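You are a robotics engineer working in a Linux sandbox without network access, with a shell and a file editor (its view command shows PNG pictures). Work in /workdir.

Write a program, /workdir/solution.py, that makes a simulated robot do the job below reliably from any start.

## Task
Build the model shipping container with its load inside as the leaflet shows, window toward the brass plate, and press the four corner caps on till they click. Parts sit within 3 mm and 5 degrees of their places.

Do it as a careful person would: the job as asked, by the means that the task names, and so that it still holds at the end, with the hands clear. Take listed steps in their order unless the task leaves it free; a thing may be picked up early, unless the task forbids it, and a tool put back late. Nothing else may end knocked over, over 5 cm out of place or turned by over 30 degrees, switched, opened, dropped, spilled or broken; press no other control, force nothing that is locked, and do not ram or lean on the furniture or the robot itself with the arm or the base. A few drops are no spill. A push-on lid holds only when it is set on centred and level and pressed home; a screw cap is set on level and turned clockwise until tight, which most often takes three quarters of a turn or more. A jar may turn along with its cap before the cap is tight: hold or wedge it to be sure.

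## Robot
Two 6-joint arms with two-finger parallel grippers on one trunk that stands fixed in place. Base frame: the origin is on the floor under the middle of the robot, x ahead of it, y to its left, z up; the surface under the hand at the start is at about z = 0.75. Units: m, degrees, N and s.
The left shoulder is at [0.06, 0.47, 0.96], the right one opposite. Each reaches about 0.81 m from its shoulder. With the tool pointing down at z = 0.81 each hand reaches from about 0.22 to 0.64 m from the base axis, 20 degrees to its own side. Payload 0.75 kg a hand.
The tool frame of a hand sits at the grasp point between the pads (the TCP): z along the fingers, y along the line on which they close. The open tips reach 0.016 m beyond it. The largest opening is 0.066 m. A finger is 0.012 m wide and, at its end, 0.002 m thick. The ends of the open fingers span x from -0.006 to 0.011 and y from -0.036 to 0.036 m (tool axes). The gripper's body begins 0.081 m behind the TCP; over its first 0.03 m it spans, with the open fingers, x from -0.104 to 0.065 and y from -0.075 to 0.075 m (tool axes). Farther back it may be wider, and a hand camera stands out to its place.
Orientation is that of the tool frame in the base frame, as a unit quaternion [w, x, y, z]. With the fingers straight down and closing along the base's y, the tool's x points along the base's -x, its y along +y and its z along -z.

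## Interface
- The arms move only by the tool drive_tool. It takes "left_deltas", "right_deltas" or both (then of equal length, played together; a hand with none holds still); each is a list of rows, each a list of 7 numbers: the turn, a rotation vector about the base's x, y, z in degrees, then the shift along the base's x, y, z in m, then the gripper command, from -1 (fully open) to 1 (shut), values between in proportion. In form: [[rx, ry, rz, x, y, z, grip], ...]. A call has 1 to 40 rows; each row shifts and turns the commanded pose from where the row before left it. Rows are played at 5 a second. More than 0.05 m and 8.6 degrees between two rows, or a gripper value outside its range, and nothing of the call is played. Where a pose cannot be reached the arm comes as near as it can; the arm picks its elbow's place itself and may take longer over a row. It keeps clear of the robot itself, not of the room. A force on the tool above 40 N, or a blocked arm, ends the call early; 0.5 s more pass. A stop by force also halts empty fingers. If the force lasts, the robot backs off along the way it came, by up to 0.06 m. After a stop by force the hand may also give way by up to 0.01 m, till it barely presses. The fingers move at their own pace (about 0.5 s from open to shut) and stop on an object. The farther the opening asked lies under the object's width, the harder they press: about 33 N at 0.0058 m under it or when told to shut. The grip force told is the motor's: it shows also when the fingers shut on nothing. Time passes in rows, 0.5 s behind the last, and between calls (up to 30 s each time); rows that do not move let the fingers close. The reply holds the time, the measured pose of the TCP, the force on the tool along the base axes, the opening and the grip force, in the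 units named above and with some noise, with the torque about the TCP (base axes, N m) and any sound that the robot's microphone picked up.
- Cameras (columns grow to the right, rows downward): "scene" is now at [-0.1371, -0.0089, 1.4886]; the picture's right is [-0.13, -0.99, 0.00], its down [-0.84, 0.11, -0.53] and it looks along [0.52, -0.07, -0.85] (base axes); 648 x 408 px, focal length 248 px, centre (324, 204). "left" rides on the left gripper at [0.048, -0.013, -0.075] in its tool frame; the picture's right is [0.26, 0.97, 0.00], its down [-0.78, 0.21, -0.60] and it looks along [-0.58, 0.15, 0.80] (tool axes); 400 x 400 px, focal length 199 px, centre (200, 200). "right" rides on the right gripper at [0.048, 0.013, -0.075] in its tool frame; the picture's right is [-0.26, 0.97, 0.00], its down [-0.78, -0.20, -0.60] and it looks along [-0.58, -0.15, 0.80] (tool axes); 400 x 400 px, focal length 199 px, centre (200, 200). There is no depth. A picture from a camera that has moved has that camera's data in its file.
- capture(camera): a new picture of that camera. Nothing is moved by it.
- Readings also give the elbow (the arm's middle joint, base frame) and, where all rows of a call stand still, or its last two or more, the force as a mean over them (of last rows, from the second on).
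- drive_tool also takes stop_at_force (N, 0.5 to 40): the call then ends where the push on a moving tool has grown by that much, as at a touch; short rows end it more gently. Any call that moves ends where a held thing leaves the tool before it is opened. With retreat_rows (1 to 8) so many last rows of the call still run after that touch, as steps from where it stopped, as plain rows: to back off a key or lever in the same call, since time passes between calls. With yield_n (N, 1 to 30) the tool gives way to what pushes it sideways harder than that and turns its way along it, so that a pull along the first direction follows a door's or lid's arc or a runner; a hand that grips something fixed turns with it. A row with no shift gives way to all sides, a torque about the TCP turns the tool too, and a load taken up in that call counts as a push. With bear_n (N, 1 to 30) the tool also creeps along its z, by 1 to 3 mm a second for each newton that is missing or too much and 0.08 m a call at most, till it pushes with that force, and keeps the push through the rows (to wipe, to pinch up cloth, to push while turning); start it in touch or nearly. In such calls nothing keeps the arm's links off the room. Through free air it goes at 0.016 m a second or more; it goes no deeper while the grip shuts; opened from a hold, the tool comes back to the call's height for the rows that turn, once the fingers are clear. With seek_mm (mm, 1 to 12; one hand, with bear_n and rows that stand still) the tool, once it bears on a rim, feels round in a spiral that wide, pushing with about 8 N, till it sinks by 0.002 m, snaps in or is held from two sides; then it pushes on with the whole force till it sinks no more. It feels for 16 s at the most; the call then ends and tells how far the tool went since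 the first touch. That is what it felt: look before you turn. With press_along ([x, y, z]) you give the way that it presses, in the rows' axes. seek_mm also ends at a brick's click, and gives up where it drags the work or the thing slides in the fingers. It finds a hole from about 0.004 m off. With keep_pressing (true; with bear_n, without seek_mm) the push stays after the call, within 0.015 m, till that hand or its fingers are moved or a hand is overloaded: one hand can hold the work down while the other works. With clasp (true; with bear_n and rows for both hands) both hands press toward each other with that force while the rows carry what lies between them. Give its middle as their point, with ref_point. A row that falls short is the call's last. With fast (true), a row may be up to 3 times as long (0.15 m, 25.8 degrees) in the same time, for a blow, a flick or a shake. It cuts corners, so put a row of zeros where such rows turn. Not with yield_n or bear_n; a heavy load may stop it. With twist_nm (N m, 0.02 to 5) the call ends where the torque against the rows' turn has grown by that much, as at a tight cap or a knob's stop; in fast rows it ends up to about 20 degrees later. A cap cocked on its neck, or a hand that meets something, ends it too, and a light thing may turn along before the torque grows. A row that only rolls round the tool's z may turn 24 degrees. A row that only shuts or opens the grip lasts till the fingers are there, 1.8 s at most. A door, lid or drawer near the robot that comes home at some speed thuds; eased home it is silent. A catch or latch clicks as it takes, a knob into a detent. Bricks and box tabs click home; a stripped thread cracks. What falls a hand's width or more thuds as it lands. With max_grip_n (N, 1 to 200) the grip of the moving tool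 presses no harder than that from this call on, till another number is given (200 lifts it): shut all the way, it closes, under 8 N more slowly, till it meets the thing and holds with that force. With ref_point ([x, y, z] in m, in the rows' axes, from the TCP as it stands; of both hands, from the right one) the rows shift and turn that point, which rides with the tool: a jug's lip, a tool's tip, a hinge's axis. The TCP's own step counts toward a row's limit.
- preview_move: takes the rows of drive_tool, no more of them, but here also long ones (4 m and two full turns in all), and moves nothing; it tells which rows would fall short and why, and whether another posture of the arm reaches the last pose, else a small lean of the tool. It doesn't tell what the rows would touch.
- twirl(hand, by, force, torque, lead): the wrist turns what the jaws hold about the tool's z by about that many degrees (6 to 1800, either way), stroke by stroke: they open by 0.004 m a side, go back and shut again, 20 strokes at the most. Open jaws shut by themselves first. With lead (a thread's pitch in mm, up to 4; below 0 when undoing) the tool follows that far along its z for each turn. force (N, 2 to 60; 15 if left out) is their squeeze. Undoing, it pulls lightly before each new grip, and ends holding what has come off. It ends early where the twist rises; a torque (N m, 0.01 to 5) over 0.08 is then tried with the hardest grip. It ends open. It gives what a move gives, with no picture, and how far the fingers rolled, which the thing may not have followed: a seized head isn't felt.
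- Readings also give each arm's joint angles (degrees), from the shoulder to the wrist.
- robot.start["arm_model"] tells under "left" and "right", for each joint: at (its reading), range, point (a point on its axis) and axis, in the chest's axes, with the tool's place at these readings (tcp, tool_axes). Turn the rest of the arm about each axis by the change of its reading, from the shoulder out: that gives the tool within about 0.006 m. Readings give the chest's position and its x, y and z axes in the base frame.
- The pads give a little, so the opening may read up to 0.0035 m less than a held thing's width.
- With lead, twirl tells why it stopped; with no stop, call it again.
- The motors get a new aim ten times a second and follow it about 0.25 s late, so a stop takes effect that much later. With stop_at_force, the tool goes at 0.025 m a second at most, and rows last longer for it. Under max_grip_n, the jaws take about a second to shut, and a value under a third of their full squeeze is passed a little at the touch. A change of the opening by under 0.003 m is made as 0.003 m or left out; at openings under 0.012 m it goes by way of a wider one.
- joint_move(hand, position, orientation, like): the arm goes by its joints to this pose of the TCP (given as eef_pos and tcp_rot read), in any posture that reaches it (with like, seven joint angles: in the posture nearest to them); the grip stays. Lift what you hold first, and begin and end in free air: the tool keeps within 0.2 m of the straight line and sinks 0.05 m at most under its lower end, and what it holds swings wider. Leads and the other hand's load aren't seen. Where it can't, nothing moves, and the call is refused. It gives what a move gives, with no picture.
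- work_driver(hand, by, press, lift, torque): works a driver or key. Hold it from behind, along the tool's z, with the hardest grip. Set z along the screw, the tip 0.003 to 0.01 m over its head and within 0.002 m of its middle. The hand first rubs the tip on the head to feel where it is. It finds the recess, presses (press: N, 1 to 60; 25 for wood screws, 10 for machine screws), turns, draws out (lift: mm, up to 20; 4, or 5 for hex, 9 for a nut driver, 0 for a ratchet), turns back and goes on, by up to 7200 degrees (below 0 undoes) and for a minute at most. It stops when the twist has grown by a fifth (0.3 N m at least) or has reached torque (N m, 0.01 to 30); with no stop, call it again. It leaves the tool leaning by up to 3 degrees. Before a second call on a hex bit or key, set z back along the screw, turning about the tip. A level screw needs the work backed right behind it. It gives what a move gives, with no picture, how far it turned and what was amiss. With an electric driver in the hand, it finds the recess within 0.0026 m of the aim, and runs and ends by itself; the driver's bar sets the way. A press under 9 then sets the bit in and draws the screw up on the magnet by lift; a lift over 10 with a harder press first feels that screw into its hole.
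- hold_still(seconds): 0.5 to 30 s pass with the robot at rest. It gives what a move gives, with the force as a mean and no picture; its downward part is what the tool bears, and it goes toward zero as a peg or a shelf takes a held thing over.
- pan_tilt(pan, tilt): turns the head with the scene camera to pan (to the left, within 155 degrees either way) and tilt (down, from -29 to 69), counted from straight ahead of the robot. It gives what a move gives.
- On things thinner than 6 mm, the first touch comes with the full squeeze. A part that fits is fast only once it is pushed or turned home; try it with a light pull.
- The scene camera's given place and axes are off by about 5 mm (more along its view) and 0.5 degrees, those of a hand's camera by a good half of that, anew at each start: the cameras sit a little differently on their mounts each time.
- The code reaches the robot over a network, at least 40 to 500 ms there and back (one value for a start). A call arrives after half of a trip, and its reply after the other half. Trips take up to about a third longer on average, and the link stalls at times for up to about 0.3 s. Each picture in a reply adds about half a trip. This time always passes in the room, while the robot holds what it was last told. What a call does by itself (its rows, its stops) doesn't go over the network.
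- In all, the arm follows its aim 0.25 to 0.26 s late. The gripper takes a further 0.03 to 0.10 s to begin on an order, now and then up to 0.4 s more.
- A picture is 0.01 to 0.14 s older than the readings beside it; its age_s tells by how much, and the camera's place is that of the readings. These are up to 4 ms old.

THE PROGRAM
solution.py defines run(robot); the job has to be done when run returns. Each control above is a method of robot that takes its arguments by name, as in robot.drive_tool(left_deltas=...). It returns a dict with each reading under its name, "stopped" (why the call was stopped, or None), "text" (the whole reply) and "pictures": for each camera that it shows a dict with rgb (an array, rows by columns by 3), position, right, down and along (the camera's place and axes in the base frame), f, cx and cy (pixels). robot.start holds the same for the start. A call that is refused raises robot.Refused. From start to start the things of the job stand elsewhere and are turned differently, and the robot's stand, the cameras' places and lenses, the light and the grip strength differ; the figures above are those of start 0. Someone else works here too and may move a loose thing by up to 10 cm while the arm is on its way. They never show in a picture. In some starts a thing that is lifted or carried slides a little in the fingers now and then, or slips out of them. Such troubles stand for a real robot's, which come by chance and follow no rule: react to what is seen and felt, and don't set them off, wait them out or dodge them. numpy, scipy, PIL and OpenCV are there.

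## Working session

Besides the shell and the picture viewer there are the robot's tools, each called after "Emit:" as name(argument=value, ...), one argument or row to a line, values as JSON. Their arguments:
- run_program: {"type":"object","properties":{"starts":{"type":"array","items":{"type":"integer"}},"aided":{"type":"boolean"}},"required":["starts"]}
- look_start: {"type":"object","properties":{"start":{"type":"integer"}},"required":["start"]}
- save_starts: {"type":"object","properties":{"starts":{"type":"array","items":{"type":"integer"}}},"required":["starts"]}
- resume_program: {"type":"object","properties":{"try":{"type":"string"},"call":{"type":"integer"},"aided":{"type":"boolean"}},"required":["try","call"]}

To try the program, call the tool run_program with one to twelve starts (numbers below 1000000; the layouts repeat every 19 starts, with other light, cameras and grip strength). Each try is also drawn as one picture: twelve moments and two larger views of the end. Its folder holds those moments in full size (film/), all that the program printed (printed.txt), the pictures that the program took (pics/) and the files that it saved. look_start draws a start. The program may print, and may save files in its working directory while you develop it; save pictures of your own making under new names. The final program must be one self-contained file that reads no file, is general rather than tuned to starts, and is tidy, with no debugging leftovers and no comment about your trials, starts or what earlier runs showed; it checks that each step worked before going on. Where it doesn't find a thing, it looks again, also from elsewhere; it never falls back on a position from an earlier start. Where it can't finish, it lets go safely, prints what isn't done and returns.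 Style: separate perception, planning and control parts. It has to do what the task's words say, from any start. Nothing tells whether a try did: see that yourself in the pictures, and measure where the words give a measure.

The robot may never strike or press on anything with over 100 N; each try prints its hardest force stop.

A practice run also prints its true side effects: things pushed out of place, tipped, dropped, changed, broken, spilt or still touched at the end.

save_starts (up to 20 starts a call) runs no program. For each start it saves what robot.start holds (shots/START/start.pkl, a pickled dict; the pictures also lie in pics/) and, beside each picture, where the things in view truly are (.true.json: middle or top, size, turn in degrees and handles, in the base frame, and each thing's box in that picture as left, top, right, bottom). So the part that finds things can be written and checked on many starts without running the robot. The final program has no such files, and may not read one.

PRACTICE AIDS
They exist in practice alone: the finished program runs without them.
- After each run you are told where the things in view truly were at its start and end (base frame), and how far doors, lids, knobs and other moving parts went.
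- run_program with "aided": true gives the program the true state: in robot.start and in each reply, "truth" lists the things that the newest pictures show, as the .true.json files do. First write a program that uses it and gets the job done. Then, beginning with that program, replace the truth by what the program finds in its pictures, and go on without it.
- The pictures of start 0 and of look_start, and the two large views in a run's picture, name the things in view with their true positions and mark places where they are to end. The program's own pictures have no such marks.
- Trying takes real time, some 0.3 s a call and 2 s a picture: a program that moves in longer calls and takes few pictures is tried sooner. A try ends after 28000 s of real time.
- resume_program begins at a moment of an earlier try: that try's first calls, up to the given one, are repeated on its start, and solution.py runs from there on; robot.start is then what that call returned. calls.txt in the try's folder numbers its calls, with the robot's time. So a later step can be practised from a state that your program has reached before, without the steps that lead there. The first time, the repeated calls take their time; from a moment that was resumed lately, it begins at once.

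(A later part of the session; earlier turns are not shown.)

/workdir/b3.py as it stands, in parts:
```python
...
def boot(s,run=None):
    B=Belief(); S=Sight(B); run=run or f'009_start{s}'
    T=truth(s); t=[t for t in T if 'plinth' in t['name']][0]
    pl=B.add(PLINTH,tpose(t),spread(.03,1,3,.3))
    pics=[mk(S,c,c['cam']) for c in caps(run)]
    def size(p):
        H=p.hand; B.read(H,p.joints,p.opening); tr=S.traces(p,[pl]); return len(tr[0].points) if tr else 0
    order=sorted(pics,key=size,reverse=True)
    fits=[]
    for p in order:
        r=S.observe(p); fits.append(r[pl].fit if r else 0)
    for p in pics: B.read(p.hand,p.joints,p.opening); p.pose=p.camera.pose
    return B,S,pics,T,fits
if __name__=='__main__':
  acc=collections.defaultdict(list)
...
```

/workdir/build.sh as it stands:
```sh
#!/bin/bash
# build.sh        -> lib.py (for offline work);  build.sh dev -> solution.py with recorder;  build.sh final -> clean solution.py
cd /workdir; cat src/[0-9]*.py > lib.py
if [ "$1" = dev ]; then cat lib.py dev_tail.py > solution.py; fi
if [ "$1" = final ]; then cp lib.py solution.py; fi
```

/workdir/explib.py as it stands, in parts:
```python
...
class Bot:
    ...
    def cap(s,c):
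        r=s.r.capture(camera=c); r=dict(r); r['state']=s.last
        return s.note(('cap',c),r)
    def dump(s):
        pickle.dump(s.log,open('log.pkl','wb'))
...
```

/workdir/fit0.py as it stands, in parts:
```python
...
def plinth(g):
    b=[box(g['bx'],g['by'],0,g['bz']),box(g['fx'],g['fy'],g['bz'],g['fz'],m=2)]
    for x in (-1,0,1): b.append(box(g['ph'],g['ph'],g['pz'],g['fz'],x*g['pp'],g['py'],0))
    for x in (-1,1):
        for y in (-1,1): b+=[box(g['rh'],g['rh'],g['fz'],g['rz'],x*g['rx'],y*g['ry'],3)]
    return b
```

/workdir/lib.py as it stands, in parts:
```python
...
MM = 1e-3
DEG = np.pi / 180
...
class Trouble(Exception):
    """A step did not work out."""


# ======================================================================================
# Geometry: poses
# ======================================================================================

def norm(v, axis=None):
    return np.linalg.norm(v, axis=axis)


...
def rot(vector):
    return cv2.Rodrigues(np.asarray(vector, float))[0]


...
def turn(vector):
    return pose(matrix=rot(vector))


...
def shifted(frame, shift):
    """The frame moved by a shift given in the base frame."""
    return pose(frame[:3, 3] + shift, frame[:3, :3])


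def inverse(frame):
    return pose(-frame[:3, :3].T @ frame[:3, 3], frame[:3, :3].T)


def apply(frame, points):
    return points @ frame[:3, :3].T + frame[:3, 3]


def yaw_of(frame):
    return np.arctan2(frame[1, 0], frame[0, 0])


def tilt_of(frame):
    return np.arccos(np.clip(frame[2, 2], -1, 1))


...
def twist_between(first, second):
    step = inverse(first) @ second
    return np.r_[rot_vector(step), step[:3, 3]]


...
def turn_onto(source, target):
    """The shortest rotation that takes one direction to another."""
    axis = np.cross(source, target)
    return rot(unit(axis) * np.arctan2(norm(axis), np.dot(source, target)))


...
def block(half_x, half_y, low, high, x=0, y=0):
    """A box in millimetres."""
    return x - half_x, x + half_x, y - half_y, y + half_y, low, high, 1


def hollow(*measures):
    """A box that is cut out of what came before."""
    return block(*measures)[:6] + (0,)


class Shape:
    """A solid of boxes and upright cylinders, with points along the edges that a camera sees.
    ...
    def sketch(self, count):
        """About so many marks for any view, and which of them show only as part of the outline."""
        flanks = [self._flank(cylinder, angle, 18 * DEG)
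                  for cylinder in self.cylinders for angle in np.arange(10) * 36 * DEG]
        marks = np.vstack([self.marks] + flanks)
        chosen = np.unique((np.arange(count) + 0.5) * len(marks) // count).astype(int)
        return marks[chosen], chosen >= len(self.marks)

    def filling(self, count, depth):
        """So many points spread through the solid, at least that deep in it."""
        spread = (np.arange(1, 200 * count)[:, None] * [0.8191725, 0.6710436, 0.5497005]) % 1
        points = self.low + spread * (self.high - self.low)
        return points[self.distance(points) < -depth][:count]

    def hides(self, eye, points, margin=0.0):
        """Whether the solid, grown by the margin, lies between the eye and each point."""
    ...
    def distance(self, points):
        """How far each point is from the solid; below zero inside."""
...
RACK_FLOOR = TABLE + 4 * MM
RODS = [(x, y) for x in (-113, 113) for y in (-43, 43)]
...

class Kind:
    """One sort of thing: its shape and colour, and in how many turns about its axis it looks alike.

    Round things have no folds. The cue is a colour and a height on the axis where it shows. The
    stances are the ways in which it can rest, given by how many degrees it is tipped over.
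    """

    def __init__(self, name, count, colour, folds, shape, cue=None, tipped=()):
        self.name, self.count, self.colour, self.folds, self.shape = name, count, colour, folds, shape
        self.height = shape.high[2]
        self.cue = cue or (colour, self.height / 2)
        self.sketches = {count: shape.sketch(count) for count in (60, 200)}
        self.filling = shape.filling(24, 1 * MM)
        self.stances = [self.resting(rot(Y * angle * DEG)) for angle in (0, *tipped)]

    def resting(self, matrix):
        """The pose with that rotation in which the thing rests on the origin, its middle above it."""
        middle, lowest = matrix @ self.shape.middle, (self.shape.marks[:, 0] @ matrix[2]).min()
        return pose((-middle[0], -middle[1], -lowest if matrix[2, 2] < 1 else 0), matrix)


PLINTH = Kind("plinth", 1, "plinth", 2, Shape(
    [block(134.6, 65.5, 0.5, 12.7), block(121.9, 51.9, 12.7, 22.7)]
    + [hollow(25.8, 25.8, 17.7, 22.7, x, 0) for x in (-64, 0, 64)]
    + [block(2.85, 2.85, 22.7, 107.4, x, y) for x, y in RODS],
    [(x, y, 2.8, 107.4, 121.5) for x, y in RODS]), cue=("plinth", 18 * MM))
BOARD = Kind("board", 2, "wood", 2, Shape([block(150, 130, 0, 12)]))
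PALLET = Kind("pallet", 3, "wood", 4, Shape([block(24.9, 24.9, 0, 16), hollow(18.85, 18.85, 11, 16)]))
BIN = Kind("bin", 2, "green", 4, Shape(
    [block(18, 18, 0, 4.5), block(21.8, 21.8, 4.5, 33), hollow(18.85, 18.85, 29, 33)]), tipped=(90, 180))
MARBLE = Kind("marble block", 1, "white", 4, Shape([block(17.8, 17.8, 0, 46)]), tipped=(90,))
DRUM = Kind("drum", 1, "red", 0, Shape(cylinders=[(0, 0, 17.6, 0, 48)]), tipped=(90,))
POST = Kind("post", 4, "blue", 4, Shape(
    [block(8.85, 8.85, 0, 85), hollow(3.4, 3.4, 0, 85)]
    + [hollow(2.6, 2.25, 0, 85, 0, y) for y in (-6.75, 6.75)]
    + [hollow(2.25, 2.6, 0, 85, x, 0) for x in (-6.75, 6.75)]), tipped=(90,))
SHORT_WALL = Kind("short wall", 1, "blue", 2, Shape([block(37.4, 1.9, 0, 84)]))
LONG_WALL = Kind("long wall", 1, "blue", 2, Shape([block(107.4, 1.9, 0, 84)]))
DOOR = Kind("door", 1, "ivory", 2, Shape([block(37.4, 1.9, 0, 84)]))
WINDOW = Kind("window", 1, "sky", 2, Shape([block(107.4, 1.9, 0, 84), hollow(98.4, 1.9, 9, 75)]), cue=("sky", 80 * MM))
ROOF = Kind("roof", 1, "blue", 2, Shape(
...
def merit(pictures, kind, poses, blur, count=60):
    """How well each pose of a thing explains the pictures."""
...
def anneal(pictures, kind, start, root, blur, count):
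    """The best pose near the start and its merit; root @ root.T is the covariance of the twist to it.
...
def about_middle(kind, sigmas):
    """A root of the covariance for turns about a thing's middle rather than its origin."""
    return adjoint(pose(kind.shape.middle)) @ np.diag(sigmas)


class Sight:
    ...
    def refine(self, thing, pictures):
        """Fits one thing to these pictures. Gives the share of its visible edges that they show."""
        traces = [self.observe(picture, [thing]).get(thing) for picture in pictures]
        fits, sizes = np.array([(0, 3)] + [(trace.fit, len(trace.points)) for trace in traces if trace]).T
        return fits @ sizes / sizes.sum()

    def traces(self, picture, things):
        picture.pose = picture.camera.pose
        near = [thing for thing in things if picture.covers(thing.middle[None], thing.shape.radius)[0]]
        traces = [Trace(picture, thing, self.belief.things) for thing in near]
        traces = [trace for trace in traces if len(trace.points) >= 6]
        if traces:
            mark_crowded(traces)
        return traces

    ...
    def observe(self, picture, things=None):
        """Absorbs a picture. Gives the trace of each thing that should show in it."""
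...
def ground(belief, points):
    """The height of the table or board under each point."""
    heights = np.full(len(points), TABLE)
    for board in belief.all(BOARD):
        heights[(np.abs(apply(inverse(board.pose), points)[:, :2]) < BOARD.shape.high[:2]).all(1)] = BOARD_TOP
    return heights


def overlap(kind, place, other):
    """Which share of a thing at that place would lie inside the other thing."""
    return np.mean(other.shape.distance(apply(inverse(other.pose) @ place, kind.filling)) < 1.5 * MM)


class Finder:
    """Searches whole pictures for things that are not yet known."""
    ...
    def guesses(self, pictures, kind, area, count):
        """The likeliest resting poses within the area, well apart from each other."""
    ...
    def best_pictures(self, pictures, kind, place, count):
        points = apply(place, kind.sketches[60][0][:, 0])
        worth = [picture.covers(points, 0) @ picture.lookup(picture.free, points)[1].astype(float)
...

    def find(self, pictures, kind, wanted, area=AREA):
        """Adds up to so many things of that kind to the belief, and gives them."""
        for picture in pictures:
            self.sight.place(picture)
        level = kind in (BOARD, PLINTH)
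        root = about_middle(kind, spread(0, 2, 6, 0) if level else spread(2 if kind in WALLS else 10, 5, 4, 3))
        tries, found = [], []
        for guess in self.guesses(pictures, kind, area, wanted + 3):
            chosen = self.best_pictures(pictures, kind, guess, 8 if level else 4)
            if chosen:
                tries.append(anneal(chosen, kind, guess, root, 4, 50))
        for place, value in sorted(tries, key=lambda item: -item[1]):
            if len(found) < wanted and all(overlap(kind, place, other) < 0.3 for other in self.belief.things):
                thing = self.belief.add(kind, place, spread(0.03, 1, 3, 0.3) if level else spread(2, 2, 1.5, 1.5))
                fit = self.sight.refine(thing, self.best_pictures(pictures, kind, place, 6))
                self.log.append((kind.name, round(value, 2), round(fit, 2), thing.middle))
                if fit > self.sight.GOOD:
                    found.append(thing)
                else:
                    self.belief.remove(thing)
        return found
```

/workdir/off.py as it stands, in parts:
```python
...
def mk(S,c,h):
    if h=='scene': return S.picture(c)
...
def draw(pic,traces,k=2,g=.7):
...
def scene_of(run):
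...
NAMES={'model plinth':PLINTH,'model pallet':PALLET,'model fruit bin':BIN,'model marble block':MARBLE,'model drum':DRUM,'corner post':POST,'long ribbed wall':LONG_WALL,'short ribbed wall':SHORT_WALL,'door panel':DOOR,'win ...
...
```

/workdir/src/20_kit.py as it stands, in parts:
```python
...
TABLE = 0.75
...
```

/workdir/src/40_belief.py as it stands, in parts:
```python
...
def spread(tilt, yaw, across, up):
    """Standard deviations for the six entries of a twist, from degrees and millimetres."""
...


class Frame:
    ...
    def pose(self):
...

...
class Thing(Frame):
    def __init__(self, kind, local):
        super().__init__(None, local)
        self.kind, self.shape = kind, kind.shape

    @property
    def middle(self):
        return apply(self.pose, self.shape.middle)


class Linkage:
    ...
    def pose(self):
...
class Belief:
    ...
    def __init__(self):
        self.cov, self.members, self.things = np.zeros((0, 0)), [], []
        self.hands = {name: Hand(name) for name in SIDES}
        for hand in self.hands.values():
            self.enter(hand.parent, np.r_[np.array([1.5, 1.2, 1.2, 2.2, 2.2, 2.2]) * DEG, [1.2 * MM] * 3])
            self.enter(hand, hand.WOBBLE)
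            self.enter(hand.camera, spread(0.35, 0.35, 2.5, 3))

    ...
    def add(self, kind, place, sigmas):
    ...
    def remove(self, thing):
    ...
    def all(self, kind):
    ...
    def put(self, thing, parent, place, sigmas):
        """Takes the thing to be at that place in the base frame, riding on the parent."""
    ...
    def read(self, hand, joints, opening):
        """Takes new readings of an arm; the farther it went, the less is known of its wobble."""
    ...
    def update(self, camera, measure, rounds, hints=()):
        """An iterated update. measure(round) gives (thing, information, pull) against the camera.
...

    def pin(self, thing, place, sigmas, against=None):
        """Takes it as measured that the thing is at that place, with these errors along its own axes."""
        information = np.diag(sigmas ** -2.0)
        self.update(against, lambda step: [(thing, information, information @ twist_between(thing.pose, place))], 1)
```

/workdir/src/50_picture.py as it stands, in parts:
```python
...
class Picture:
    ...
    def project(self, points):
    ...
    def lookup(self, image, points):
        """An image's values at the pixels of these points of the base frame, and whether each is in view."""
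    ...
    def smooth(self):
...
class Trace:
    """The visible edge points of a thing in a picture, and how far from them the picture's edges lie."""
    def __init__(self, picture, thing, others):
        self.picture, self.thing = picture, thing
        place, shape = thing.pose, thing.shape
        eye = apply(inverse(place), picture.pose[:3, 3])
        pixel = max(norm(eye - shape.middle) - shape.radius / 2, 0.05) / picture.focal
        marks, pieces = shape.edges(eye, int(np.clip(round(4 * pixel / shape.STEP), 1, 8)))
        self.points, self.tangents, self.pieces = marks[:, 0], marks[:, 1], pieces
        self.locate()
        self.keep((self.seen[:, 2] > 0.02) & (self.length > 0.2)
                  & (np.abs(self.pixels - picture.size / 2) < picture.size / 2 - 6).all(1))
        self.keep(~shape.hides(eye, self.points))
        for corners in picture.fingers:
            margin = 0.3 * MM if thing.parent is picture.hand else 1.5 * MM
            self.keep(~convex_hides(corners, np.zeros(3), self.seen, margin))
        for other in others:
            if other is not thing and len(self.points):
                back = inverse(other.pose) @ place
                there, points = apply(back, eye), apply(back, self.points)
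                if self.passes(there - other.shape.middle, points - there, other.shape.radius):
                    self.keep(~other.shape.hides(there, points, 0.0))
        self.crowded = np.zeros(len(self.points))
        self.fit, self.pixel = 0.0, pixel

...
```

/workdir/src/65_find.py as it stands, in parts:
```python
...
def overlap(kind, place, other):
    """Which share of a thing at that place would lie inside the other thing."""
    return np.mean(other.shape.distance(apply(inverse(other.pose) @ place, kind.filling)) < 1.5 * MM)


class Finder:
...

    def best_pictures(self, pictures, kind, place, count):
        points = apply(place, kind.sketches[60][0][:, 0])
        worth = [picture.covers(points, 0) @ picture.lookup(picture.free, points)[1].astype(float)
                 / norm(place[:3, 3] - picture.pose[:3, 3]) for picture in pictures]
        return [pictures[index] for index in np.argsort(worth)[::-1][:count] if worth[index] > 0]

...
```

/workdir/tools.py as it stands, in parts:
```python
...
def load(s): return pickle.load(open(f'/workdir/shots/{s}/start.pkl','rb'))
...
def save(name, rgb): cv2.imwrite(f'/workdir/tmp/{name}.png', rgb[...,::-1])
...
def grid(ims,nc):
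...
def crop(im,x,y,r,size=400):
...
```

View /workdir/tmp/a.png

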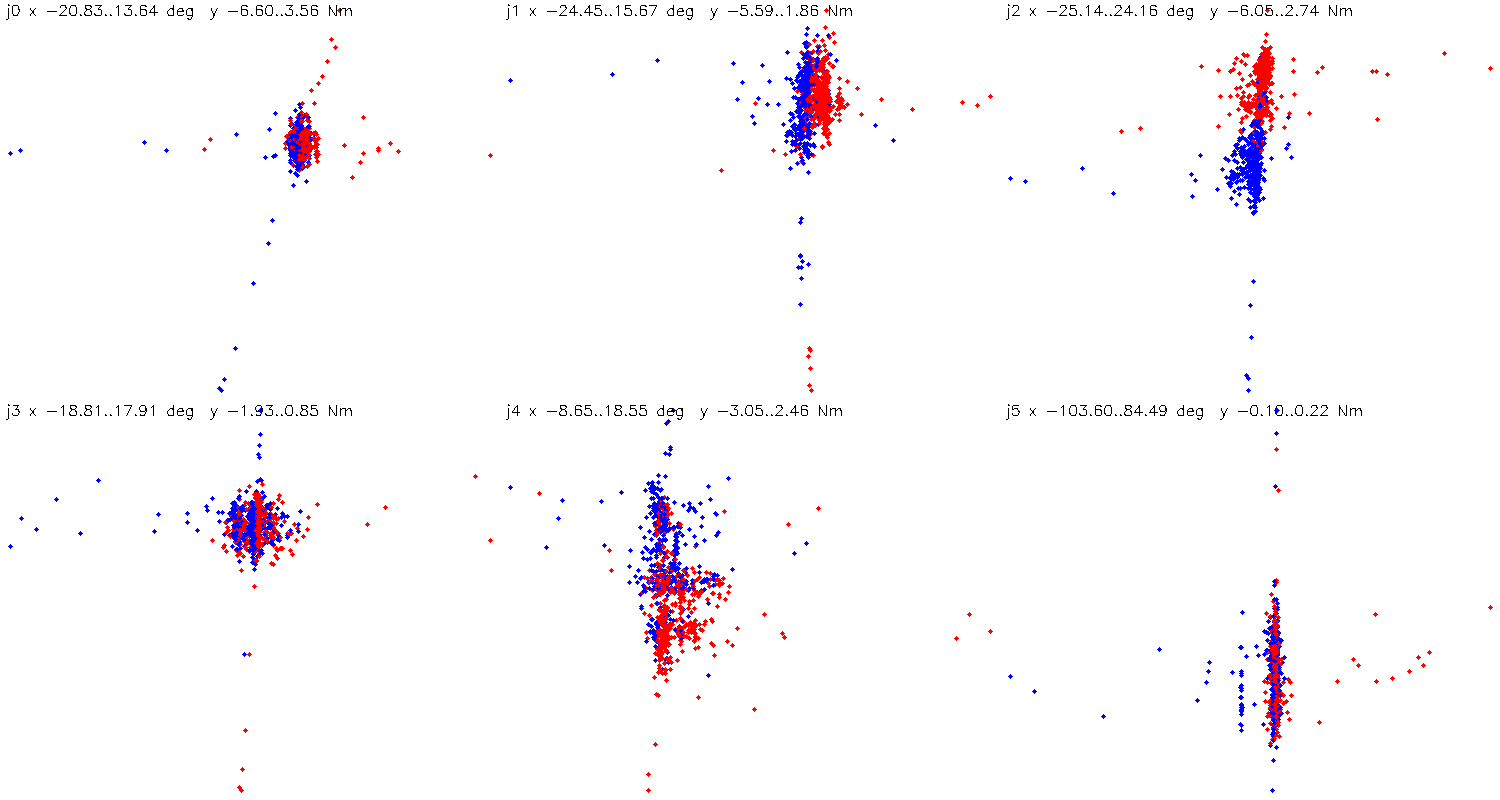

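```bash
cd /workdir && python - <<'E'
import numpy as np,cv2
np.set_printoptions(suppress=True,linewidth=200,precision=3)
D=np.load('/workdir/tmp/dyn.npy'); D=D[D[:,0]>=6]; D=D[(np.abs(D[:,9:14])<.1).all(1)]; print(len(D)); ims=[]
q=D[:,2:8]; r1=.06*np.cos(q[:,1])+.3*np.sin(q[:,1]); f=np.cos(q[:,1]+q[:,2]-np.pi/2)
for j in range(6):
    x=np.degrees(D[:,8+j]); y=D[:,14+j]; im=np.full((400,500,3),255,np.uint8)
    xs=(x-x.min())/np.ptp(x)*480+10; ys=390-(y-y.min())/np.ptp(y)*380
    for a,b,d,r in zip(xs,ys,D[:,20+j],D[:,0]): cv2.circle(im,(int(a),int(b)),2,(255,0,0) if d>0 else (0,0,255),-1 if r!=9 else 1)
    cv2.putText(im,'j%d x %.2f..%.2f deg  y %.2f..%.2f Nm'%(j,x.min(),x.max(),y.min(),y.max()),(5,15),0,.5,(0,0,0)); ims.append(im)
cv2.imwrite('/workdir/tmp/a.png',np.vstack([np.hstack(ims[:3]),np.hstack(ims[3:])]))
big=np.abs(D[:,14])>1.3; print(np.c_[D[big,0],np.degrees(D[big,8:14]),D[big,14:20]])
m=(D[:,0]==9)
for j in range(6):
  for sg in (1,-1):
    k=m&(D[:,20+j]*sg>.02); A=np.c_[np.ones(k.sum()),r1[k],f[k]]; c=np.linalg.lstsq(A,np.degrees(D[k,8+j]),rcond=None)[0]
    print(j,sg,k.sum(),np.degrees(D[k,8+j]).mean().round(2),np.degrees(D[k,8+j]).std().round(2),c,(A@c-np.degrees(D[k,8+j])).std().round(2),'tau',D[k,14+j].mean().round(2))
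E
ls runs/007_start13; cat runs/007_start13/printed.txt | tail -40 | cut -c1-200
```

```text
415
[[ 6.     0.813 -0.089  1.032  0.36   0.18  -0.089  1.412 -3.414  1.556  0.344  1.83  -0.007]
 [ 6.     1.29  -0.137  1.021  0.398  0.176  0.293  1.606 -2.306  1.472  0.338  1.504 -0.036]
 [ 6.     1.64  -0.208  1.191  0.288  0.195  0.746  1.771 -2.965  2.179  0.502  2.269  0.075]
 [ 6.     1.996 -0.162  1.102  0.223  0.352  0.918  2.18  -3.914  1.83   0.527  2.301  0.031]
 [ 6.     2.259 -0.151  1.069  0.329  0.442  1.02   2.784 -2.974  1.785  0.671  1.924  0.186]
 [ 6.     2.572 -0.112  1.     0.306  0.435  1.374  2.561 -3.184  1.709  0.589  1.893  0.219]
 [ 6.     2.867 -0.302  1.325  0.387  0.617  1.637  3.561 -3.201  2.738  0.851  2.463  0.152]
 [ 8.    -1.972  0.648 -0.616 -0.123 -0.822 -0.697 -2.066 -5.174 -6.049 -0.44  -3.054 -0.101]
 [ 8.    -3.341  0.649 -0.646 -0.472 -0.783 -0.339 -3.764 -4.825 -5.774 -0.936 -2.836  0.005]
 [ 8.    -4.664  0.776 -0.871 -0.821 -0.427 -0.064 -5.48  -5.594 -5.719 -1.49  -2.391  0.071]
 [ 8.    -5.393  0.553 -0.378 -1.054 -0.349  0.672 -6.319 -5.505 -4.83  -1.779 -1.668  0.219]
 [ 8.    -5.802  0.6   -0.46  -1.27  -0.053  0.687 -6.574 -4.782 -4.094 -1.909 -1.317  0.2  ]
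 [ 8.    -5.627  0.471 -0.124 -1.118 -0.166  0.626 -6.603 -4.943 -3.538 -1.927 -0.743  0.155]
 [ 8.    -2.259  0.519  0.034 -0.897 -0.145 -0.005 -2.677 -1.326 -1.492 -0.938 -0.642 -0.031]]
0 1 96 -0.1 0.1 [-3.106 -2.429  3.563] 0.09 tau -0.11
0 -1 102 0.1 0.12 [ 2.208 -0.276 -2.104] 0.1 tau 0.01
1 1 96 0.31 0.18 [-28.349  -5.079  29.91 ] 0.17 tau 0.54
1 -1 118 1.68 0.23 [ 2.487  4.424 -1.465] 0.12 tau -0.02
2 1 120 0.15 0.22 [-2.457  0.94   2.567] 0.2 tau -1.2
2 -1 96 1.04 0.34 [ 59.132  13.892 -61.422] 0.31 tau 1.39
3 1 70 -0.26 0.13 [-2.212 -0.05   2.052] 0.13 tau -0.01
3 -1 120 0.16 0.13 [-31.856  -4.814  33.182] 0.12 tau 0.04
4 1 72 -0.37 0.26 [-105.843  -15.612  109.418] 0.23 tau 0.5
4 -1 119 0.02 0.2 [ 2.941  0.366 -3.064] 0.2 tau -0.51
5 1 96 -0.21 0.2 [-4.779  0.46   4.68 ] 0.18 tau -0.02
5 -1 120 0.21 0.16 [-16.121  -2.658  16.968] 0.15 tau -0.0
calls.txt
film
film.png
pics
printed.txt
solution.py
 [ 0.    0.05 -0.1   0.06  0.06 -0.1   0.   -0.06 -0.06  0.05  0.05 -0.01]
 [-0.03  0.   -0.1  -0.05 -0.05 -0.14 -0.25  0.01  0.   -0.04 -0.08  0.06]
 [-0.04 -0.16 -0.05 -0.04 -0.   -0.13 -0.23 -0.31 -0.24 -0.23 -0.28 -0.13]]
joint 1 [ 1.5  2.2  3.   3.8  4.5  3.   1.5  0.8  0.  -0.8 -1.5  0. ]
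[[-0.31 -0.27 -0.24 -0.22 -0.19 -0.15 -0.17 -0.22 -0.13 -0.18 -0.17 -0.07]
 [ 1.95  2.6   3.19  4.14  4.97  4.87  3.7   2.91  2.13  0.97  0.47  0.45]
 [ 0.33  0.29  0.5   0.39  0.23  0.37  0.4   0.23  0.4   0.48  0.27  0.35]
 [-0.06  0.13  0.15  0.06  0.08  0.02  0.02  0.11 -0.06  0.    0.07  0.03]
 [ 0.13 -0.07 -0.24 -0.17  0.04  0.14  0.17  0.19  0.13 -0.32 -0.02 -0.18]
 [-0.09 -0.11 -0.33 -0.19 -0.06  0.   -0.02 -0.05  0.09  0.12 -0.25  0.02]]
joint 2 [ 0.9  1.3  1.8  2.2  2.7  1.8  0.9  0.4  0.  -0.4 -0.9  0. ]
[[-0.02 -0.05 -0.02 -0.03 -0.03 -0.   -0.    0.03 -0.02  0.   -0.01 -0.04]
 [ 0.43  0.41  0.42  0.42  0.5   0.43  0.48  0.43  0.43  0.51  0.47  0.49]
 [ 1.19  1.69  2.02  2.37  3.08  2.69  1.72  1.42  1.08  0.56  0.13  0.11]
 [-0.11  0.08  0.06  0.09  0.07 -0.07 -0.04 -0.08 -0.01 -0.04 -0.02 -0.02]
 [-0.18 -0.25 -0.08 -0.06 -0.34 -0.2  -0.04 -0.07 -0.13 -0.05 -0.09 -0.08]
 [ 0.1   0.03  0.06 -0.01 -0.    0.07  0.06  0.15  0.08  0.11  0.09  0.07]]
joint 4 [ 0.5  0.8  1.   1.3  1.6  1.   0.5  0.3  0.  -0.3 -0.5  0. ]
[[-0.01 -0.04 -0.   -0.03 -0.03 -0.04 -0.03 -0.04 -0.06 -0.06 -0.01 -0.01]
 [ 0.47  0.53  0.6   0.56  0.45  0.51  0.53  0.54  0.59  0.59  0.68  0.61]
 [ 0.4   0.32  0.49  0.57  0.73  0.63  0.63  0.61  0.52  0.53  0.39  0.52]
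 [-0.05 -0.01  0.03  0.08  0.17  0.11  0.09  0.09  0.17  0.17 -0.09 -0.14]
 [ 0.41  0.54  0.66  0.72  0.88  1.07  0.44  0.45 -0.17 -0.19 -0.16 -0.31]
 [ 0.1   0.06  0.09  0.05  0.03  0.03  0.05  0.04 -0.   -0.    0.11  0.12]]
Traceback (most recent call last):
  File "solution.py", line 96, in run
    b.play(h,[fk(h,q0+a*W) for a in (1.8,-1.8,1.6,-1.4,1.2,-1,.8,-.6,.4,-.2,0)],quiet=True); print('dither',err())
    ~~~~~~^^^^^^^^^^^^^^^^^^^^^^^^^^^^^^^^^^^^^^^^^^^^^^^^^^^^^^^^^^^^^^^^^^^^^^^^^^^^^^^^^
  File "solution.py", line 46, in play
    r=s.r.drive_tool(**{h+'_deltas':rows[i:i+40]},**k)
Refused: row 2 steps farther than a row can; nothing moved
```

View /workdir/tmp/a.png

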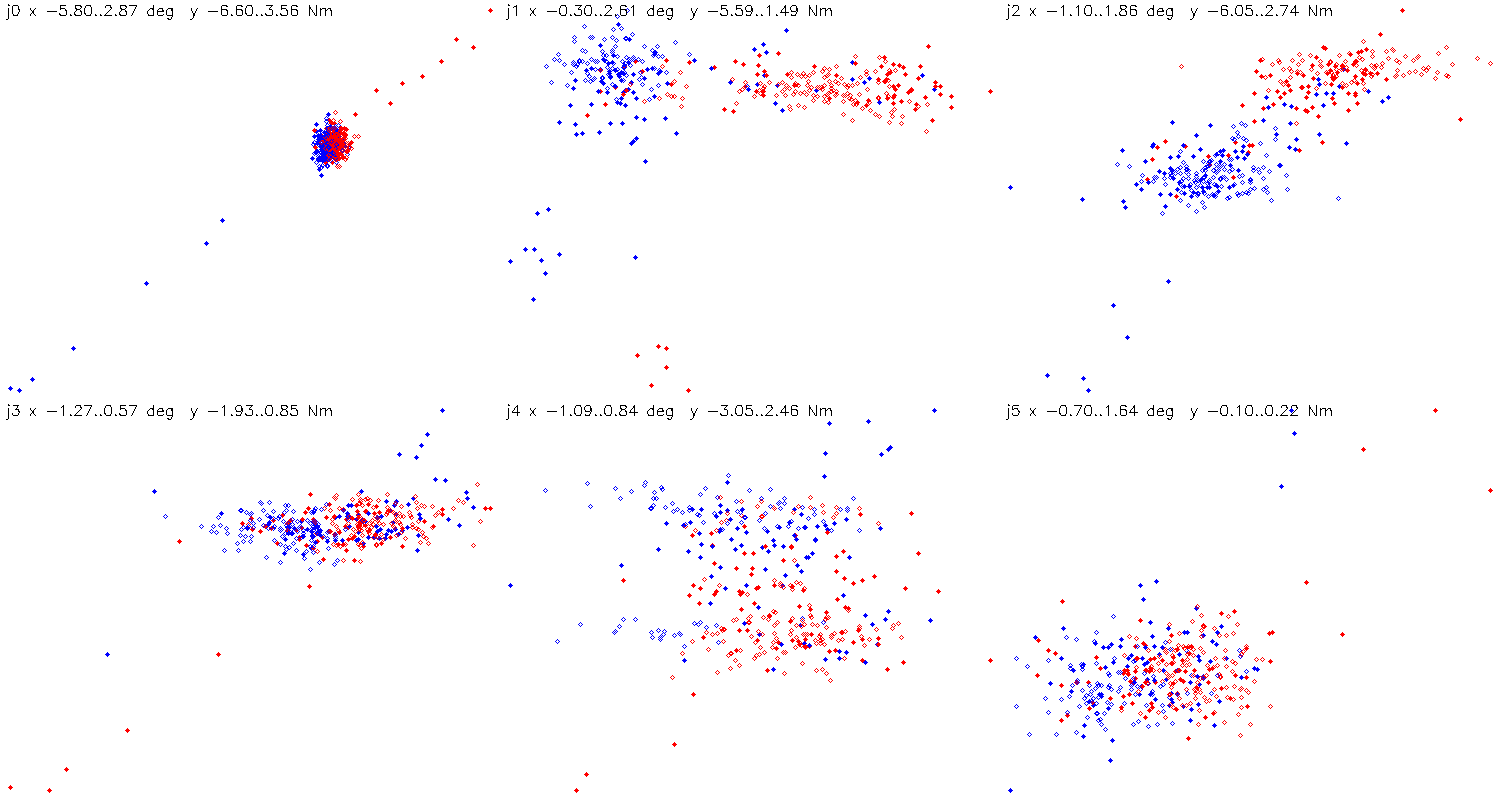

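```bash
cd /workdir && python - <<'E'
p='src/20_kit.py'; s=open(p).read()
a=s.index('class Kind:'); b=s.index('PLINTH = ')
s=s[:a]+'''class Kind:
    """One sort of thing: how many there are, their colour and shape, and how they are gripped.

    folds: in how many turns about its axis it looks alike (0 if it is round).
    cue: a colour and a height on the axis where that shows.
    tipped: by how many degrees it may lie tipped over. reversible: whether both ends are alike.
    grip: the height on the axis where the pads take it, and its width there, in millimetres.
    solid: a simpler shape to keep clear of.
    """

    def __init__(self, name, count, colour, folds, shape, grip=(0, 0), cue=None, tipped=(), reversible=False,
                 solid=None):
        self.name, self.count, self.colour, self.folds, self.shape = name, count, colour, folds, shape
        self.height, self.solid = shape.high[2], solid or shape
        self.grip_height, self.width = np.array(grip) * MM
        self.cue = cue or (colour, self.height / 2)
        self.sketches = {count: shape.sketch(count) for count in (60, 200)}
        self.filling = shape.filling(24, 1 * MM)
        self.stances = [self.resting(rot(Y * angle * DEG)) for angle in (0, *tipped)]
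        ends = [np.eye(4), pose(Z * self.height, rot(Y * np.pi))][:1 + reversible]
        self.turns = np.array([end @ turn(Z * 2 * np.pi * share / (folds or 24))
                               for end in ends for share in range(folds or 24)])

    def resting(self, matrix):
        """The pose with that rotation in which the thing rests on the origin, its middle above it."""
        middle, lowest = matrix @ self.shape.middle, (self.shape.marks[:, 0] @ matrix[2]).min()
        return pose((-middle[0], -middle[1], -lowest if matrix[2, 2] < 1 else 0), matrix)


def panel(name, colour, half_length, frame=None):
    plate = block(half_length, 1.9, 0, 84)
    shape = Shape([plate, hollow(half_length - frame, 1.9, frame, 84 - frame)] if frame else [plate])
    kind = Kind(name, 1, colour, 2, shape, grip=(72, 3.8), cue=(colour, 80 * MM if frame else 50 * MM),
                solid=Shape([plate]))
    kind.rack = Shape([block(0.8 * half_length, 2.7, 8, 20, 0, y) for y in (-5.3, 5.3)])
    return kind


PLINTH = Kind("plinth", 1, "plinth", 2, Shape(
    [block(134.6, 65.5, 0.5, 12.7), block(121.9, 51.9, 12.7, 22.7)]
    + [hollow(25.8, 25.8, 17.7, 22.7, x, 0) for x in (-64, 0, 64)]
    + [block(2.85, 2.85, 22.7, 107.4, x, y) for x, y in RODS],
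    [(x, y, 2.8, 107.4, 121.5) for x, y in RODS]), cue=("plinth", 18 * MM))
BOARD = Kind("board", 2, "wood", 2, Shape([block(150, 130, 0, 12)]))
PALLET = Kind("pallet", 3, "wood", 4, Shape([block(24.9, 24.9, 0, 16), hollow(18.85, 18.85, 11, 16)]),
              grip=(13.5, 49.8))
BIN = Kind("bin", 2, "green", 4, Shape(
    [block(18, 18, 0, 4.5), block(21.8, 21.8, 4.5, 33), hollow(18.85, 18.85, 29, 33)]),
    grip=(23, 43.6), tipped=(90, 180))
MARBLE = Kind("marble block", 1, "white", 4, Shape([block(17.8, 17.8, 0, 46)]), grip=(33, 35.6), tipped=(90,),
              reversible=True)
DRUM = Kind("drum", 1, "red", 0, Shape(cylinders=[(0, 0, 17.6, 0, 48)]), grip=(33, 35.2), tipped=(90,),
            reversible=True)
POST = Kind("post", 4, "blue", 4, Shape(
    [block(8.85, 8.85, 0, 85), hollow(3.4, 3.4, 0, 85)]
    + [hollow(2.6, 2.25, 0, 85, 0, y) for y in (-6.75, 6.75)]
    + [hollow(2.25, 2.6, 0, 85, x, 0) for x in (-6.75, 6.75)]),
    grip=(70, 17.7), tipped=(90,), reversible=True, solid=Shape([block(8.85, 8.85, 0, 85)]))
SHORT_WALL, LONG_WALL = panel("short wall", "blue", 37.4), panel("long wall", "blue", 107.4)
DOOR, WINDOW = panel("door", "ivory", 37.4), panel("window", "sky", 107.4, frame=9)
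ROOF = Kind("roof", 1, "blue", 2, Shape(
    [block(122, 52, 0, 4), block(30, 10, 4, 22)], holes=[(x, y, 3.4, 4) for x, y in RODS]),
    grip=(14, 20), cue=("yellow", 14 * MM))
CAP = Kind("cap", 4, "orange", 0, Shape(cylinders=[(0, 0, 8.35, 0, 13.5)]), grip=(8.7, 16.7), tipped=(90,))
WALLS = (SHORT_WALL, LONG_WALL, DOOR, WINDOW)
PARTS = (ROOF, LONG_WALL, WINDOW, SHORT_WALL, BIN, DRUM, POST, DOOR, MARBLE, CAP, PALLET)
'''
open(p,'w').write(s)

p='src/40_belief.py'; s=open(p).read()
s=s.replace('''        self.kind, self.shape = kind, kind.shape

    @property
    def middle(self):
        return apply(self.pose, self.shape.middle)
''','''        self.kind, self.shape, self.solid = kind, kind.shape, kind.solid

    @property
    def middle(self):
        return apply(self.pose, self.shape.middle)


class Fixture:
    """Something in the way that is not measured."""

    def __init__(self, shape, place):
        self.shape, self.solid, self.pose = shape, shape, place
''')
s=s.replace("self.cov, self.members, self.things = np.zeros((0, 0)), [], []","self.cov, self.members, self.things, self.fixtures = np.zeros((0, 0)), [], [], []")
a=s.index('    def pin(')
s=s[:a]+'''    def pin(self, thing, place, sigmas, against=None):
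        """Takes it as measured that the thing is at that place, with these errors along the base's axes."""
        axes = block_diag(place[:3, :3], place[:3, :3])
        information = axes.T @ np.diag(sigmas ** -2.0) @ axes
        self.update(against, lambda step: [(thing, information, information @ twist_between(thing.pose, place))], 2)
'''
open(p,'w').write(s)

p='src/50_picture.py'; s=open(p).read()
s=s.replace("other.shape.hides(there, points, 0.0)","other.shape.hides(there, points, -0.5 * MM)")
open(p,'w').write(s)
p='src/60_sight.py'; s=open(p).read()
s=s.replace("Trace(picture, thing, self.belief.things)","Trace(picture, thing, self.belief.things + self.belief.fixtures)")
open(p,'w').write(s)

p='src/65_find.py'; s=open(p).read()
a=s.index('    def find(self')
s=s[:a]+'''    def find(self, pictures, kind, wanted, area=AREA):
        """Adds up to so many things of that kind to the belief, and gives them."""
        for picture in pictures:
            self.sight.place(picture)
        level = kind in (BOARD, PLINTH)
        root = about_middle(kind, spread(0, 2, 6, 0) if level else spread(*(1, 2, 4, 1) if kind in WALLS else (10, 5, 4, 3)))
        tries, found = [], []
        for guess in self.guesses(pictures, kind, area, wanted + 3):
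            chosen = self.best_pictures(pictures, kind, guess, 8 if kind.shape.radius > 0.1 else 4)
            tries += [anneal(chosen, kind, guess, root, 4, 50)[0]] if chosen else []
        merits = merit(pictures, kind, np.array(tries).reshape(-1, 4, 4), 1.6, 200)
        for index in np.argsort(-merits):
            place = tries[index]
            if len(found) < wanted and all(overlap(kind, place, other) < 0.3 for other in self.belief.things):
                thing = self.belief.add(kind, place, spread(0.03, 1, 3, 0.3) if level else spread(2, 2, 1.5, 1.5))
                fit = self.sight.refine(thing, self.best_pictures(pictures, kind, place, 6))
                note("found", kind.name, merits[index], fit, thing.middle)
                if fit > self.sight.GOOD and merits[index] > 0.45:
                    self.settle(thing, pictures)
                    found.append(thing)
                else:
                    self.belief.remove(thing)
        return found

    def settle(self, thing, pictures):
        """Uses that a thing which is nearly level on the table or a board must rest flat on it."""
        kind = thing.kind
        if kind in (BOARD, PLINTH):
            return
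        if kind is CAP and self.hole_on_top(thing, pictures):
            self.belief.put(thing, None, thing.pose @ pose(Z * kind.height, rot(Y * np.pi)), spread(2, 2, 1, 1))
        place = thing.pose
        if not kind.folds and abs(place[2, 2]) < 0.7:
            place = place @ turn(Z * np.arctan2(-place[2, 1], -place[2, 0]))
            self.belief.put(thing, None, place, spread(2, 2, 1, 1))
        upward = place[:3, np.abs(place[2, :3]).argmax()]
        matrix = turn_onto(upward * np.sign(upward[2]), Z) @ place[:3, :3]
        floor = RACK_FLOOR if kind in WALLS else ground(self.belief, thing.middle[None])[0]
        flat = shifted(kind.resting(matrix.round(9)), np.r_[thing.middle[:2], floor])
        if norm(twist_between(place, flat)[:3]) < (6 if kind is not CAP else 12) * DEG and abs(flat[2, 3] - place[2, 3]) < 4 * MM:
            self.belief.pin(thing, flat, spread(1.5 if kind in WALLS else 0.1, 1000, 1000, 0.3))

    @staticmethod
    def hole_on_top(cap, pictures):
        """Whether the dark spot of a cap's hole shows on the end that is taken for its top."""
        evidence = 0
        ring = np.array([rot(Z * angle)[:, 0] for angle in np.arange(6) * np.pi / 3])
        for picture in pictures:
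            eye = apply(inverse(cap.pose), picture.pose[:3, 3])
            sign, end = (1, CAP.height * Z) if eye[2] > 0 else (-1, 0 * Z)
            points = apply(cap.pose, end + np.vstack([0 * Z, ring * MM, ring * 5.5 * MM]))
            reds, seen = picture.lookup(picture.smooth()[..., 0], points)
            if seen.all() and picture.hand:
                evidence += sign * (0.75 - reds[:7].min() / np.median(reds[7:])) * (eye[2] / (eye @ eye)) ** 4
        return evidence > 0

    def face_brass_plate(self, plinth, pictures):
        """Turns the plinth's frame so that the brass plate is on its -y side. False if it is not sure."""
        evidence = 0
        for picture, side in itertools.product(pictures, (-1, 1)):
            face = np.array([(x, 66 * side, 6.6) for x in (-30, -15, 0, 15, 30, -115, -100, -85, 85, 100, 115)]) * MM
            sight = apply(inverse(plinth.pose), picture.pose[:3, 3]) - face[2]
            tints, seen = picture.lookup(picture.tints(), apply(plinth.pose, face))
            pixels = 12 * MM * picture.focal * side * sight[1] / (sight @ sight)
            if pixels > 1.5 and seen[:5].sum() > 2 and seen[5:].sum() > 2:
                yellow = tints[:, 0] - tints[:, 1]
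                contrast = np.median(yellow[:5][seen[:5] > 0]) - np.median(yellow[5:][seen[5:] > 0])
                evidence -= side * np.clip(contrast - 0.3, -0.3, 0.6) * min(pixels, 5)
        note("brass", evidence)
        if evidence < 0:
            plinth.local = plinth.local @ turn(Z * np.pi)
            signs = np.ones(len(self.belief.cov))
            signs[plinth.slot] = (-1, -1, 1, -1, -1, 1)
            self.belief.cov *= np.outer(signs, signs)
        return abs(evidence) > 1.5
'''
open(p,'w').write(s)
p='src/00_head.py'; s=open(p).read()
s=s.replace('''    """A step did not work out."""
''','''    """A step did not work out."""


def note(*items):
    pass
''')
open(p,'w').write(s)
E
cat >> off.py <<'E'
import lib as _lib
NOTES=[]
_lib.note=lambda *a: NOTES.append(a)
E
./build.sh; cat > c5.py <<'E'
from b3 import *
def world(s):
    B,S,pics,T,fits=boot(s); sc=mk(S,scene_of(f'009_start{s}'),'scene'); S.observe(sc); F=Finder(S); P=pics+[sc]; NOTES.clear()
    A=F.AREA
    ok=F.face_brass_plate(B.things[0],P)
    for side in (1,-1): F.find(P,BOARD,1,A[(np.abs(A[:,0]-.47)<.12)&(np.abs(A[:,1]*side-.3)<.22)][::3])
    for k in PARTS:
        for th in F.find(P,k,k.count):
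            if k in WALLS: B.fixtures.append(Fixture(k.rack,th.pose))
    return B,S,F,P,T
if __name__=='__main__':
  for s in map(int,sys.argv[1:]):
    t0=time.time(); B,S,F,P,T=world(s)
    print('START',s,'time %.1f'%(time.time()-t0),NOTES[0],'yaw',round(yaw_of(B.things[0].pose)/DEG),[t['yaw'] for t in T if 'plinth' in t['name']],[(b.middle[:2].round(3)) for b in B.all(BOARD)])
    out=[]
    for _,n,v,f,m in NOTES[1:]:
        c=[t for t in T if NAMES[t['name']].name==n]; d=min([norm(np.array(t['centre'])-m) for t in c],default=-.001)
        if d>.007 or f<.62 or v<.6: out.append('%s %.2f/%.2f%s'%(n[:5],v,f,' d%.0f'%(d*1000) if d>.002 else ''))
    print('   ',' | '.join(out),'missing',[(k.name,k.count-len(B.all(k))) for k in PARTS+(BOARD,) if len(B.all(k))<k.count])
    print('    tilted',[(t.kind.name,round(tilt_of(t.pose)/DEG)) for t in B.things if tilt_of(t.pose)>2*DEG],'truth',[(t['name'][6:],t['tilt']) for t in T if t['tilt']])
    pickle.dump([(t.kind.name,t.pose) for t in B.things],open(f'tmp/world{s}.pkl','wb'))
E
(python c5.py 0 1 2 3 4 5 > tmp/o1.txt 2>&1 &  python c5.py 6 7 8 9 10 11 > tmp/o2.txt 2>&1; wait); cat tmp/o1.txt tmp/o2.txt
```

```text
START 0 time 16.3 ('brass', np.float64(7.41645094000953)) yaw -96 [-96.0] [array([0.47, 0.25]), array([ 0.47, -0.35])]
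    windo 0.64/0.46 d48 missing []
    tilted [('window', 2), ('pallet', 19)] truth [('pallet', 19)]
START 1 time 15.6 ('brass', np.float64(8.389274759945662)) yaw 5 [5.0] [array([0.47, 0.25]), array([ 0.47, -0.35])]
    board 0.87/0.62 | windo 0.63/0.47 d47 missing []
    tilted [('window', 3), ('pallet', 13)] truth [('pallet', 17)]
START 2 time 16.5 ('brass', np.float64(7.483823726142894)) yaw 22 [22.0] [array([0.45, 0.34]), array([ 0.47, -0.25])]
    board 0.86/0.60 | long  0.99/0.68 d10 | windo 0.35/0.39 d52 | windo 0.33/0.35 d78 | windo 0.32/0.35 d92 | windo 0.31/0.32 d79 missing [('window', 1)]
    tilted [('pallet', 10)] truth [('pallet', 20)]
START 3 time 15.2 ('brass', np.float64(0.8175695617605818)) yaw -85 [-85.0] [array([0.43, 0.15]), array([ 0.42, -0.44])]
    windo 0.58/0.47 d61 | cap 0.83/0.54 missing []
    tilted [('window', 4), ('cap', 116)] truth []
START 4 time 16.1 ('brass', np.float64(8.921430335990857)) yaw -95 [-95.0] [array([0.47, 0.25]), array([ 0.47, -0.35])]
    windo 0.62/0.48 d48 missing []
    tilted [('window', 3), ('drum', 90)] truth [('drum', 90)]
START 5 time 15.3 ('brass', np.float64(6.767238870242087)) yaw -18 [-19.0] [array([0.43, 0.14]), array([ 0.43, -0.45])]
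    board 0.67/0.35 | board 0.65/0.32 | board 0.63/0.53 | long  1.01/0.88 d11 | windo 0.55/0.53 d52 | bin 0.99/0.93 d7 | post 0.82/0.91 d8 | post 0.81/0.89 d8 | post 0.69/0.88 d8 | post 0.67/0.88 d8 | door 0.84/0.91 d7 | marbl 0.60/0.94 d8 | palle 0.98/0.91 d7 missing []
    tilted [('long wall', 3), ('window', 4), ('drum', 90), ('cap', 180)] truth [('drum', 90)]
START 6 time 16.9 ('brass', np.float64(10.287281722607426)) yaw 2 [2.0] [array([0.43, 0.15]), array([ 0.41, -0.45])]
    board 0.73/0.59 | windo 0.66/0.53 d47 | cap 0.46/0.54 | cap 0.32/0.28 missing [('cap', 1)]
    tilted [('window', 3), ('cap', 31), ('pallet', 19)] truth [('pallet', 21)]
START 7 time 15.5 ('brass', np.float64(12.029814216463993)) yaw -4 [-4.0] [array([0.49, 0.24]), array([ 0.47, -0.35])]
    windo 0.61/0.56 d49 missing []
    tilted [('bin', 26), ('drum', 90), ('cap', 90), ('pallet', 22)] truth [('pallet', 22), ('fruit bin', 27), ('drum', 90)]
START 8 time 14.5 ('brass', np.float64(10.403465429392655)) yaw 14 [14.0] [array([0.47, 0.25]), array([ 0.48, -0.35])]
    windo 0.60/0.55 d48 missing []
    tilted [('window', 2), ('drum', 90), ('cap', 90)] truth [('drum', 91)]
START 9 time 15.1 ('brass', np.float64(2.8769536939791727)) yaw -90 [-90.0] [array([0.48, 0.15]), array([ 0.48, -0.45])]
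    windo 0.73/0.50 d44 missing []
    tilted [('window', 2), ('bin', 25), ('pallet', 18)] truth [('pallet', 19), ('fruit bin', 25)]
START 10 time 15.7 ('brass', np.float64(5.611637838204459)) yaw -97 [-97.0] [array([0.49, 0.35]), array([ 0.48, -0.25])]
    windo 0.41/0.42 d56 | windo 0.39/0.43 d78 | windo 0.36/0.43 d94 | windo 0.29/0.33 d87 | post 0.73/0.59 d3 missing [('window', 1)]
    tilted [('pallet', 20)] truth [('pallet', 21)]
START 11 time 15.8 ('brass', np.float64(5.933972188633271)) yaw 57 [57.0] [array([0.47, 0.25]), array([ 0.46, -0.36])]
    windo 0.60/0.48 d61 missing []
    tilted [('window', 2), ('bin', 21)] truth [('fruit bin', 21)]
```

```bash
cd /workdir && python - <<'E'
p='src/20_kit.py'; s=open(p).read()
s=s.replace("self.filling = shape.filling(24, 1 * MM)","self.filling, self.bulk = shape.filling(24, 1 * MM), self.solid.filling(24, 1 * MM)")
open(p,'w').write(s)
p='src/65_find.py'; s=open(p).read()
s=s.replace("np.mean(other.shape.distance(apply(inverse(other.pose) @ place, kind.filling)) < 1.5 * MM)","np.mean(other.solid.distance(apply(inverse(other.pose) @ place, kind.bulk)) < (other.kind in PARTS) * 1.5 * MM)")
s=s.replace('''    def best_pictures(''','''    def leanings(self, kind, place):
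        """The pose, and one that leans on a board's edge if it lies across one."""
        middle = apply(place, kind.shape.middle)
        for board in self.belief.all(BOARD):
            local = apply(inverse(board.pose), middle)[:2]
            beyond = np.abs(local) - BOARD.shape.high[:2]
            if -8 * MM < beyond.max() < kind.shape.radius < 50 * MM:
                outward = board.pose[:3, beyond.argmax()] * np.sign(local[beyond.argmax()])
                lifted = np.r_[middle[:2], TABLE + 8 * MM + kind.height / 2]
                return [place, pose(lifted, rot(np.cross(Z, outward) * 21 * DEG)) @ shifted(place, -middle)]
        return [place]

    def best_pictures(''')
s=s.replace('''            tries += [anneal(chosen, kind, guess, root, 4, 50)[0]] if chosen else []''','''            tries += [anneal(chosen, kind, start, root, 4, 50)[0] for start in self.leanings(kind, guess) if chosen]''')
open(p,'w').write(s)
E
./build.sh; cat > c6.py <<'E'
from c5 import *
ims=[]
for s in (3,6):
    B,S,F,P,T=world(s); print([n for n in NOTES if n[1]=='cap'])
    for th in B.all(CAP):
        if tilt_of(th.pose)>.1:
            for p in F.best_pictures(P,CAP,th.pose,4):
                r=S.observe(p,[th]); c=p.project(th.middle[None])[0]; ims.append(crop(draw(p,r.values(),4),*(c*4+1.5),160,300))
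    if s==6: ims+= [cv2.resize(draw(P[i],S.observe(P[i],B.all(CAP)).values(),1),(300,300)) for i in (15,16,17,19)]
save('a',grid(ims,4))
E
python c6.py
```

```text
[('found', 'cap', np.float64(1.088412092907064), np.float64(0.9166666686534881), array([ 0.3 , -0.39,  0.77])), ('found', 'cap', np.float64(1.0578049199668846), np.float64(0.9374999944120646), array([ 0.29, -0.46,  0.77])), ('found', 'cap', np.float64(0.9542714496340554), np.float64(0.9047619024912517), array([0.38, 0.16, 0.77])), ('found', 'cap', np.float64(0.8264081418533858), np.float64(0.7083333358168602), array([ 0.26, -0.55,  0.76]))]
[('found', 'cap', np.float64(1.080482002623762), np.float64(0.8985507280930228), array([ 0.32, -0.45,  0.77])), ('found', 'cap', np.float64(0.9827837415960908), np.float64(0.952380949542636), array([0.38, 0.13, 0.77])), ('found', 'cap', np.float64(0.7682819978994873), np.float64(0.6304348007492397), array([ 0.26, -0.52,  0.76])), ('found', 'cap', np.float64(0.37458019955147187), np.float64(0.5057183680209246), array([ 0.64, -0.2 ,  0.76])), ('found', 'cap', np.float64(0.33004968454597655), np.float64(0.3448276005942246), array([ 0.67, -0.31,  0.76]))]
```

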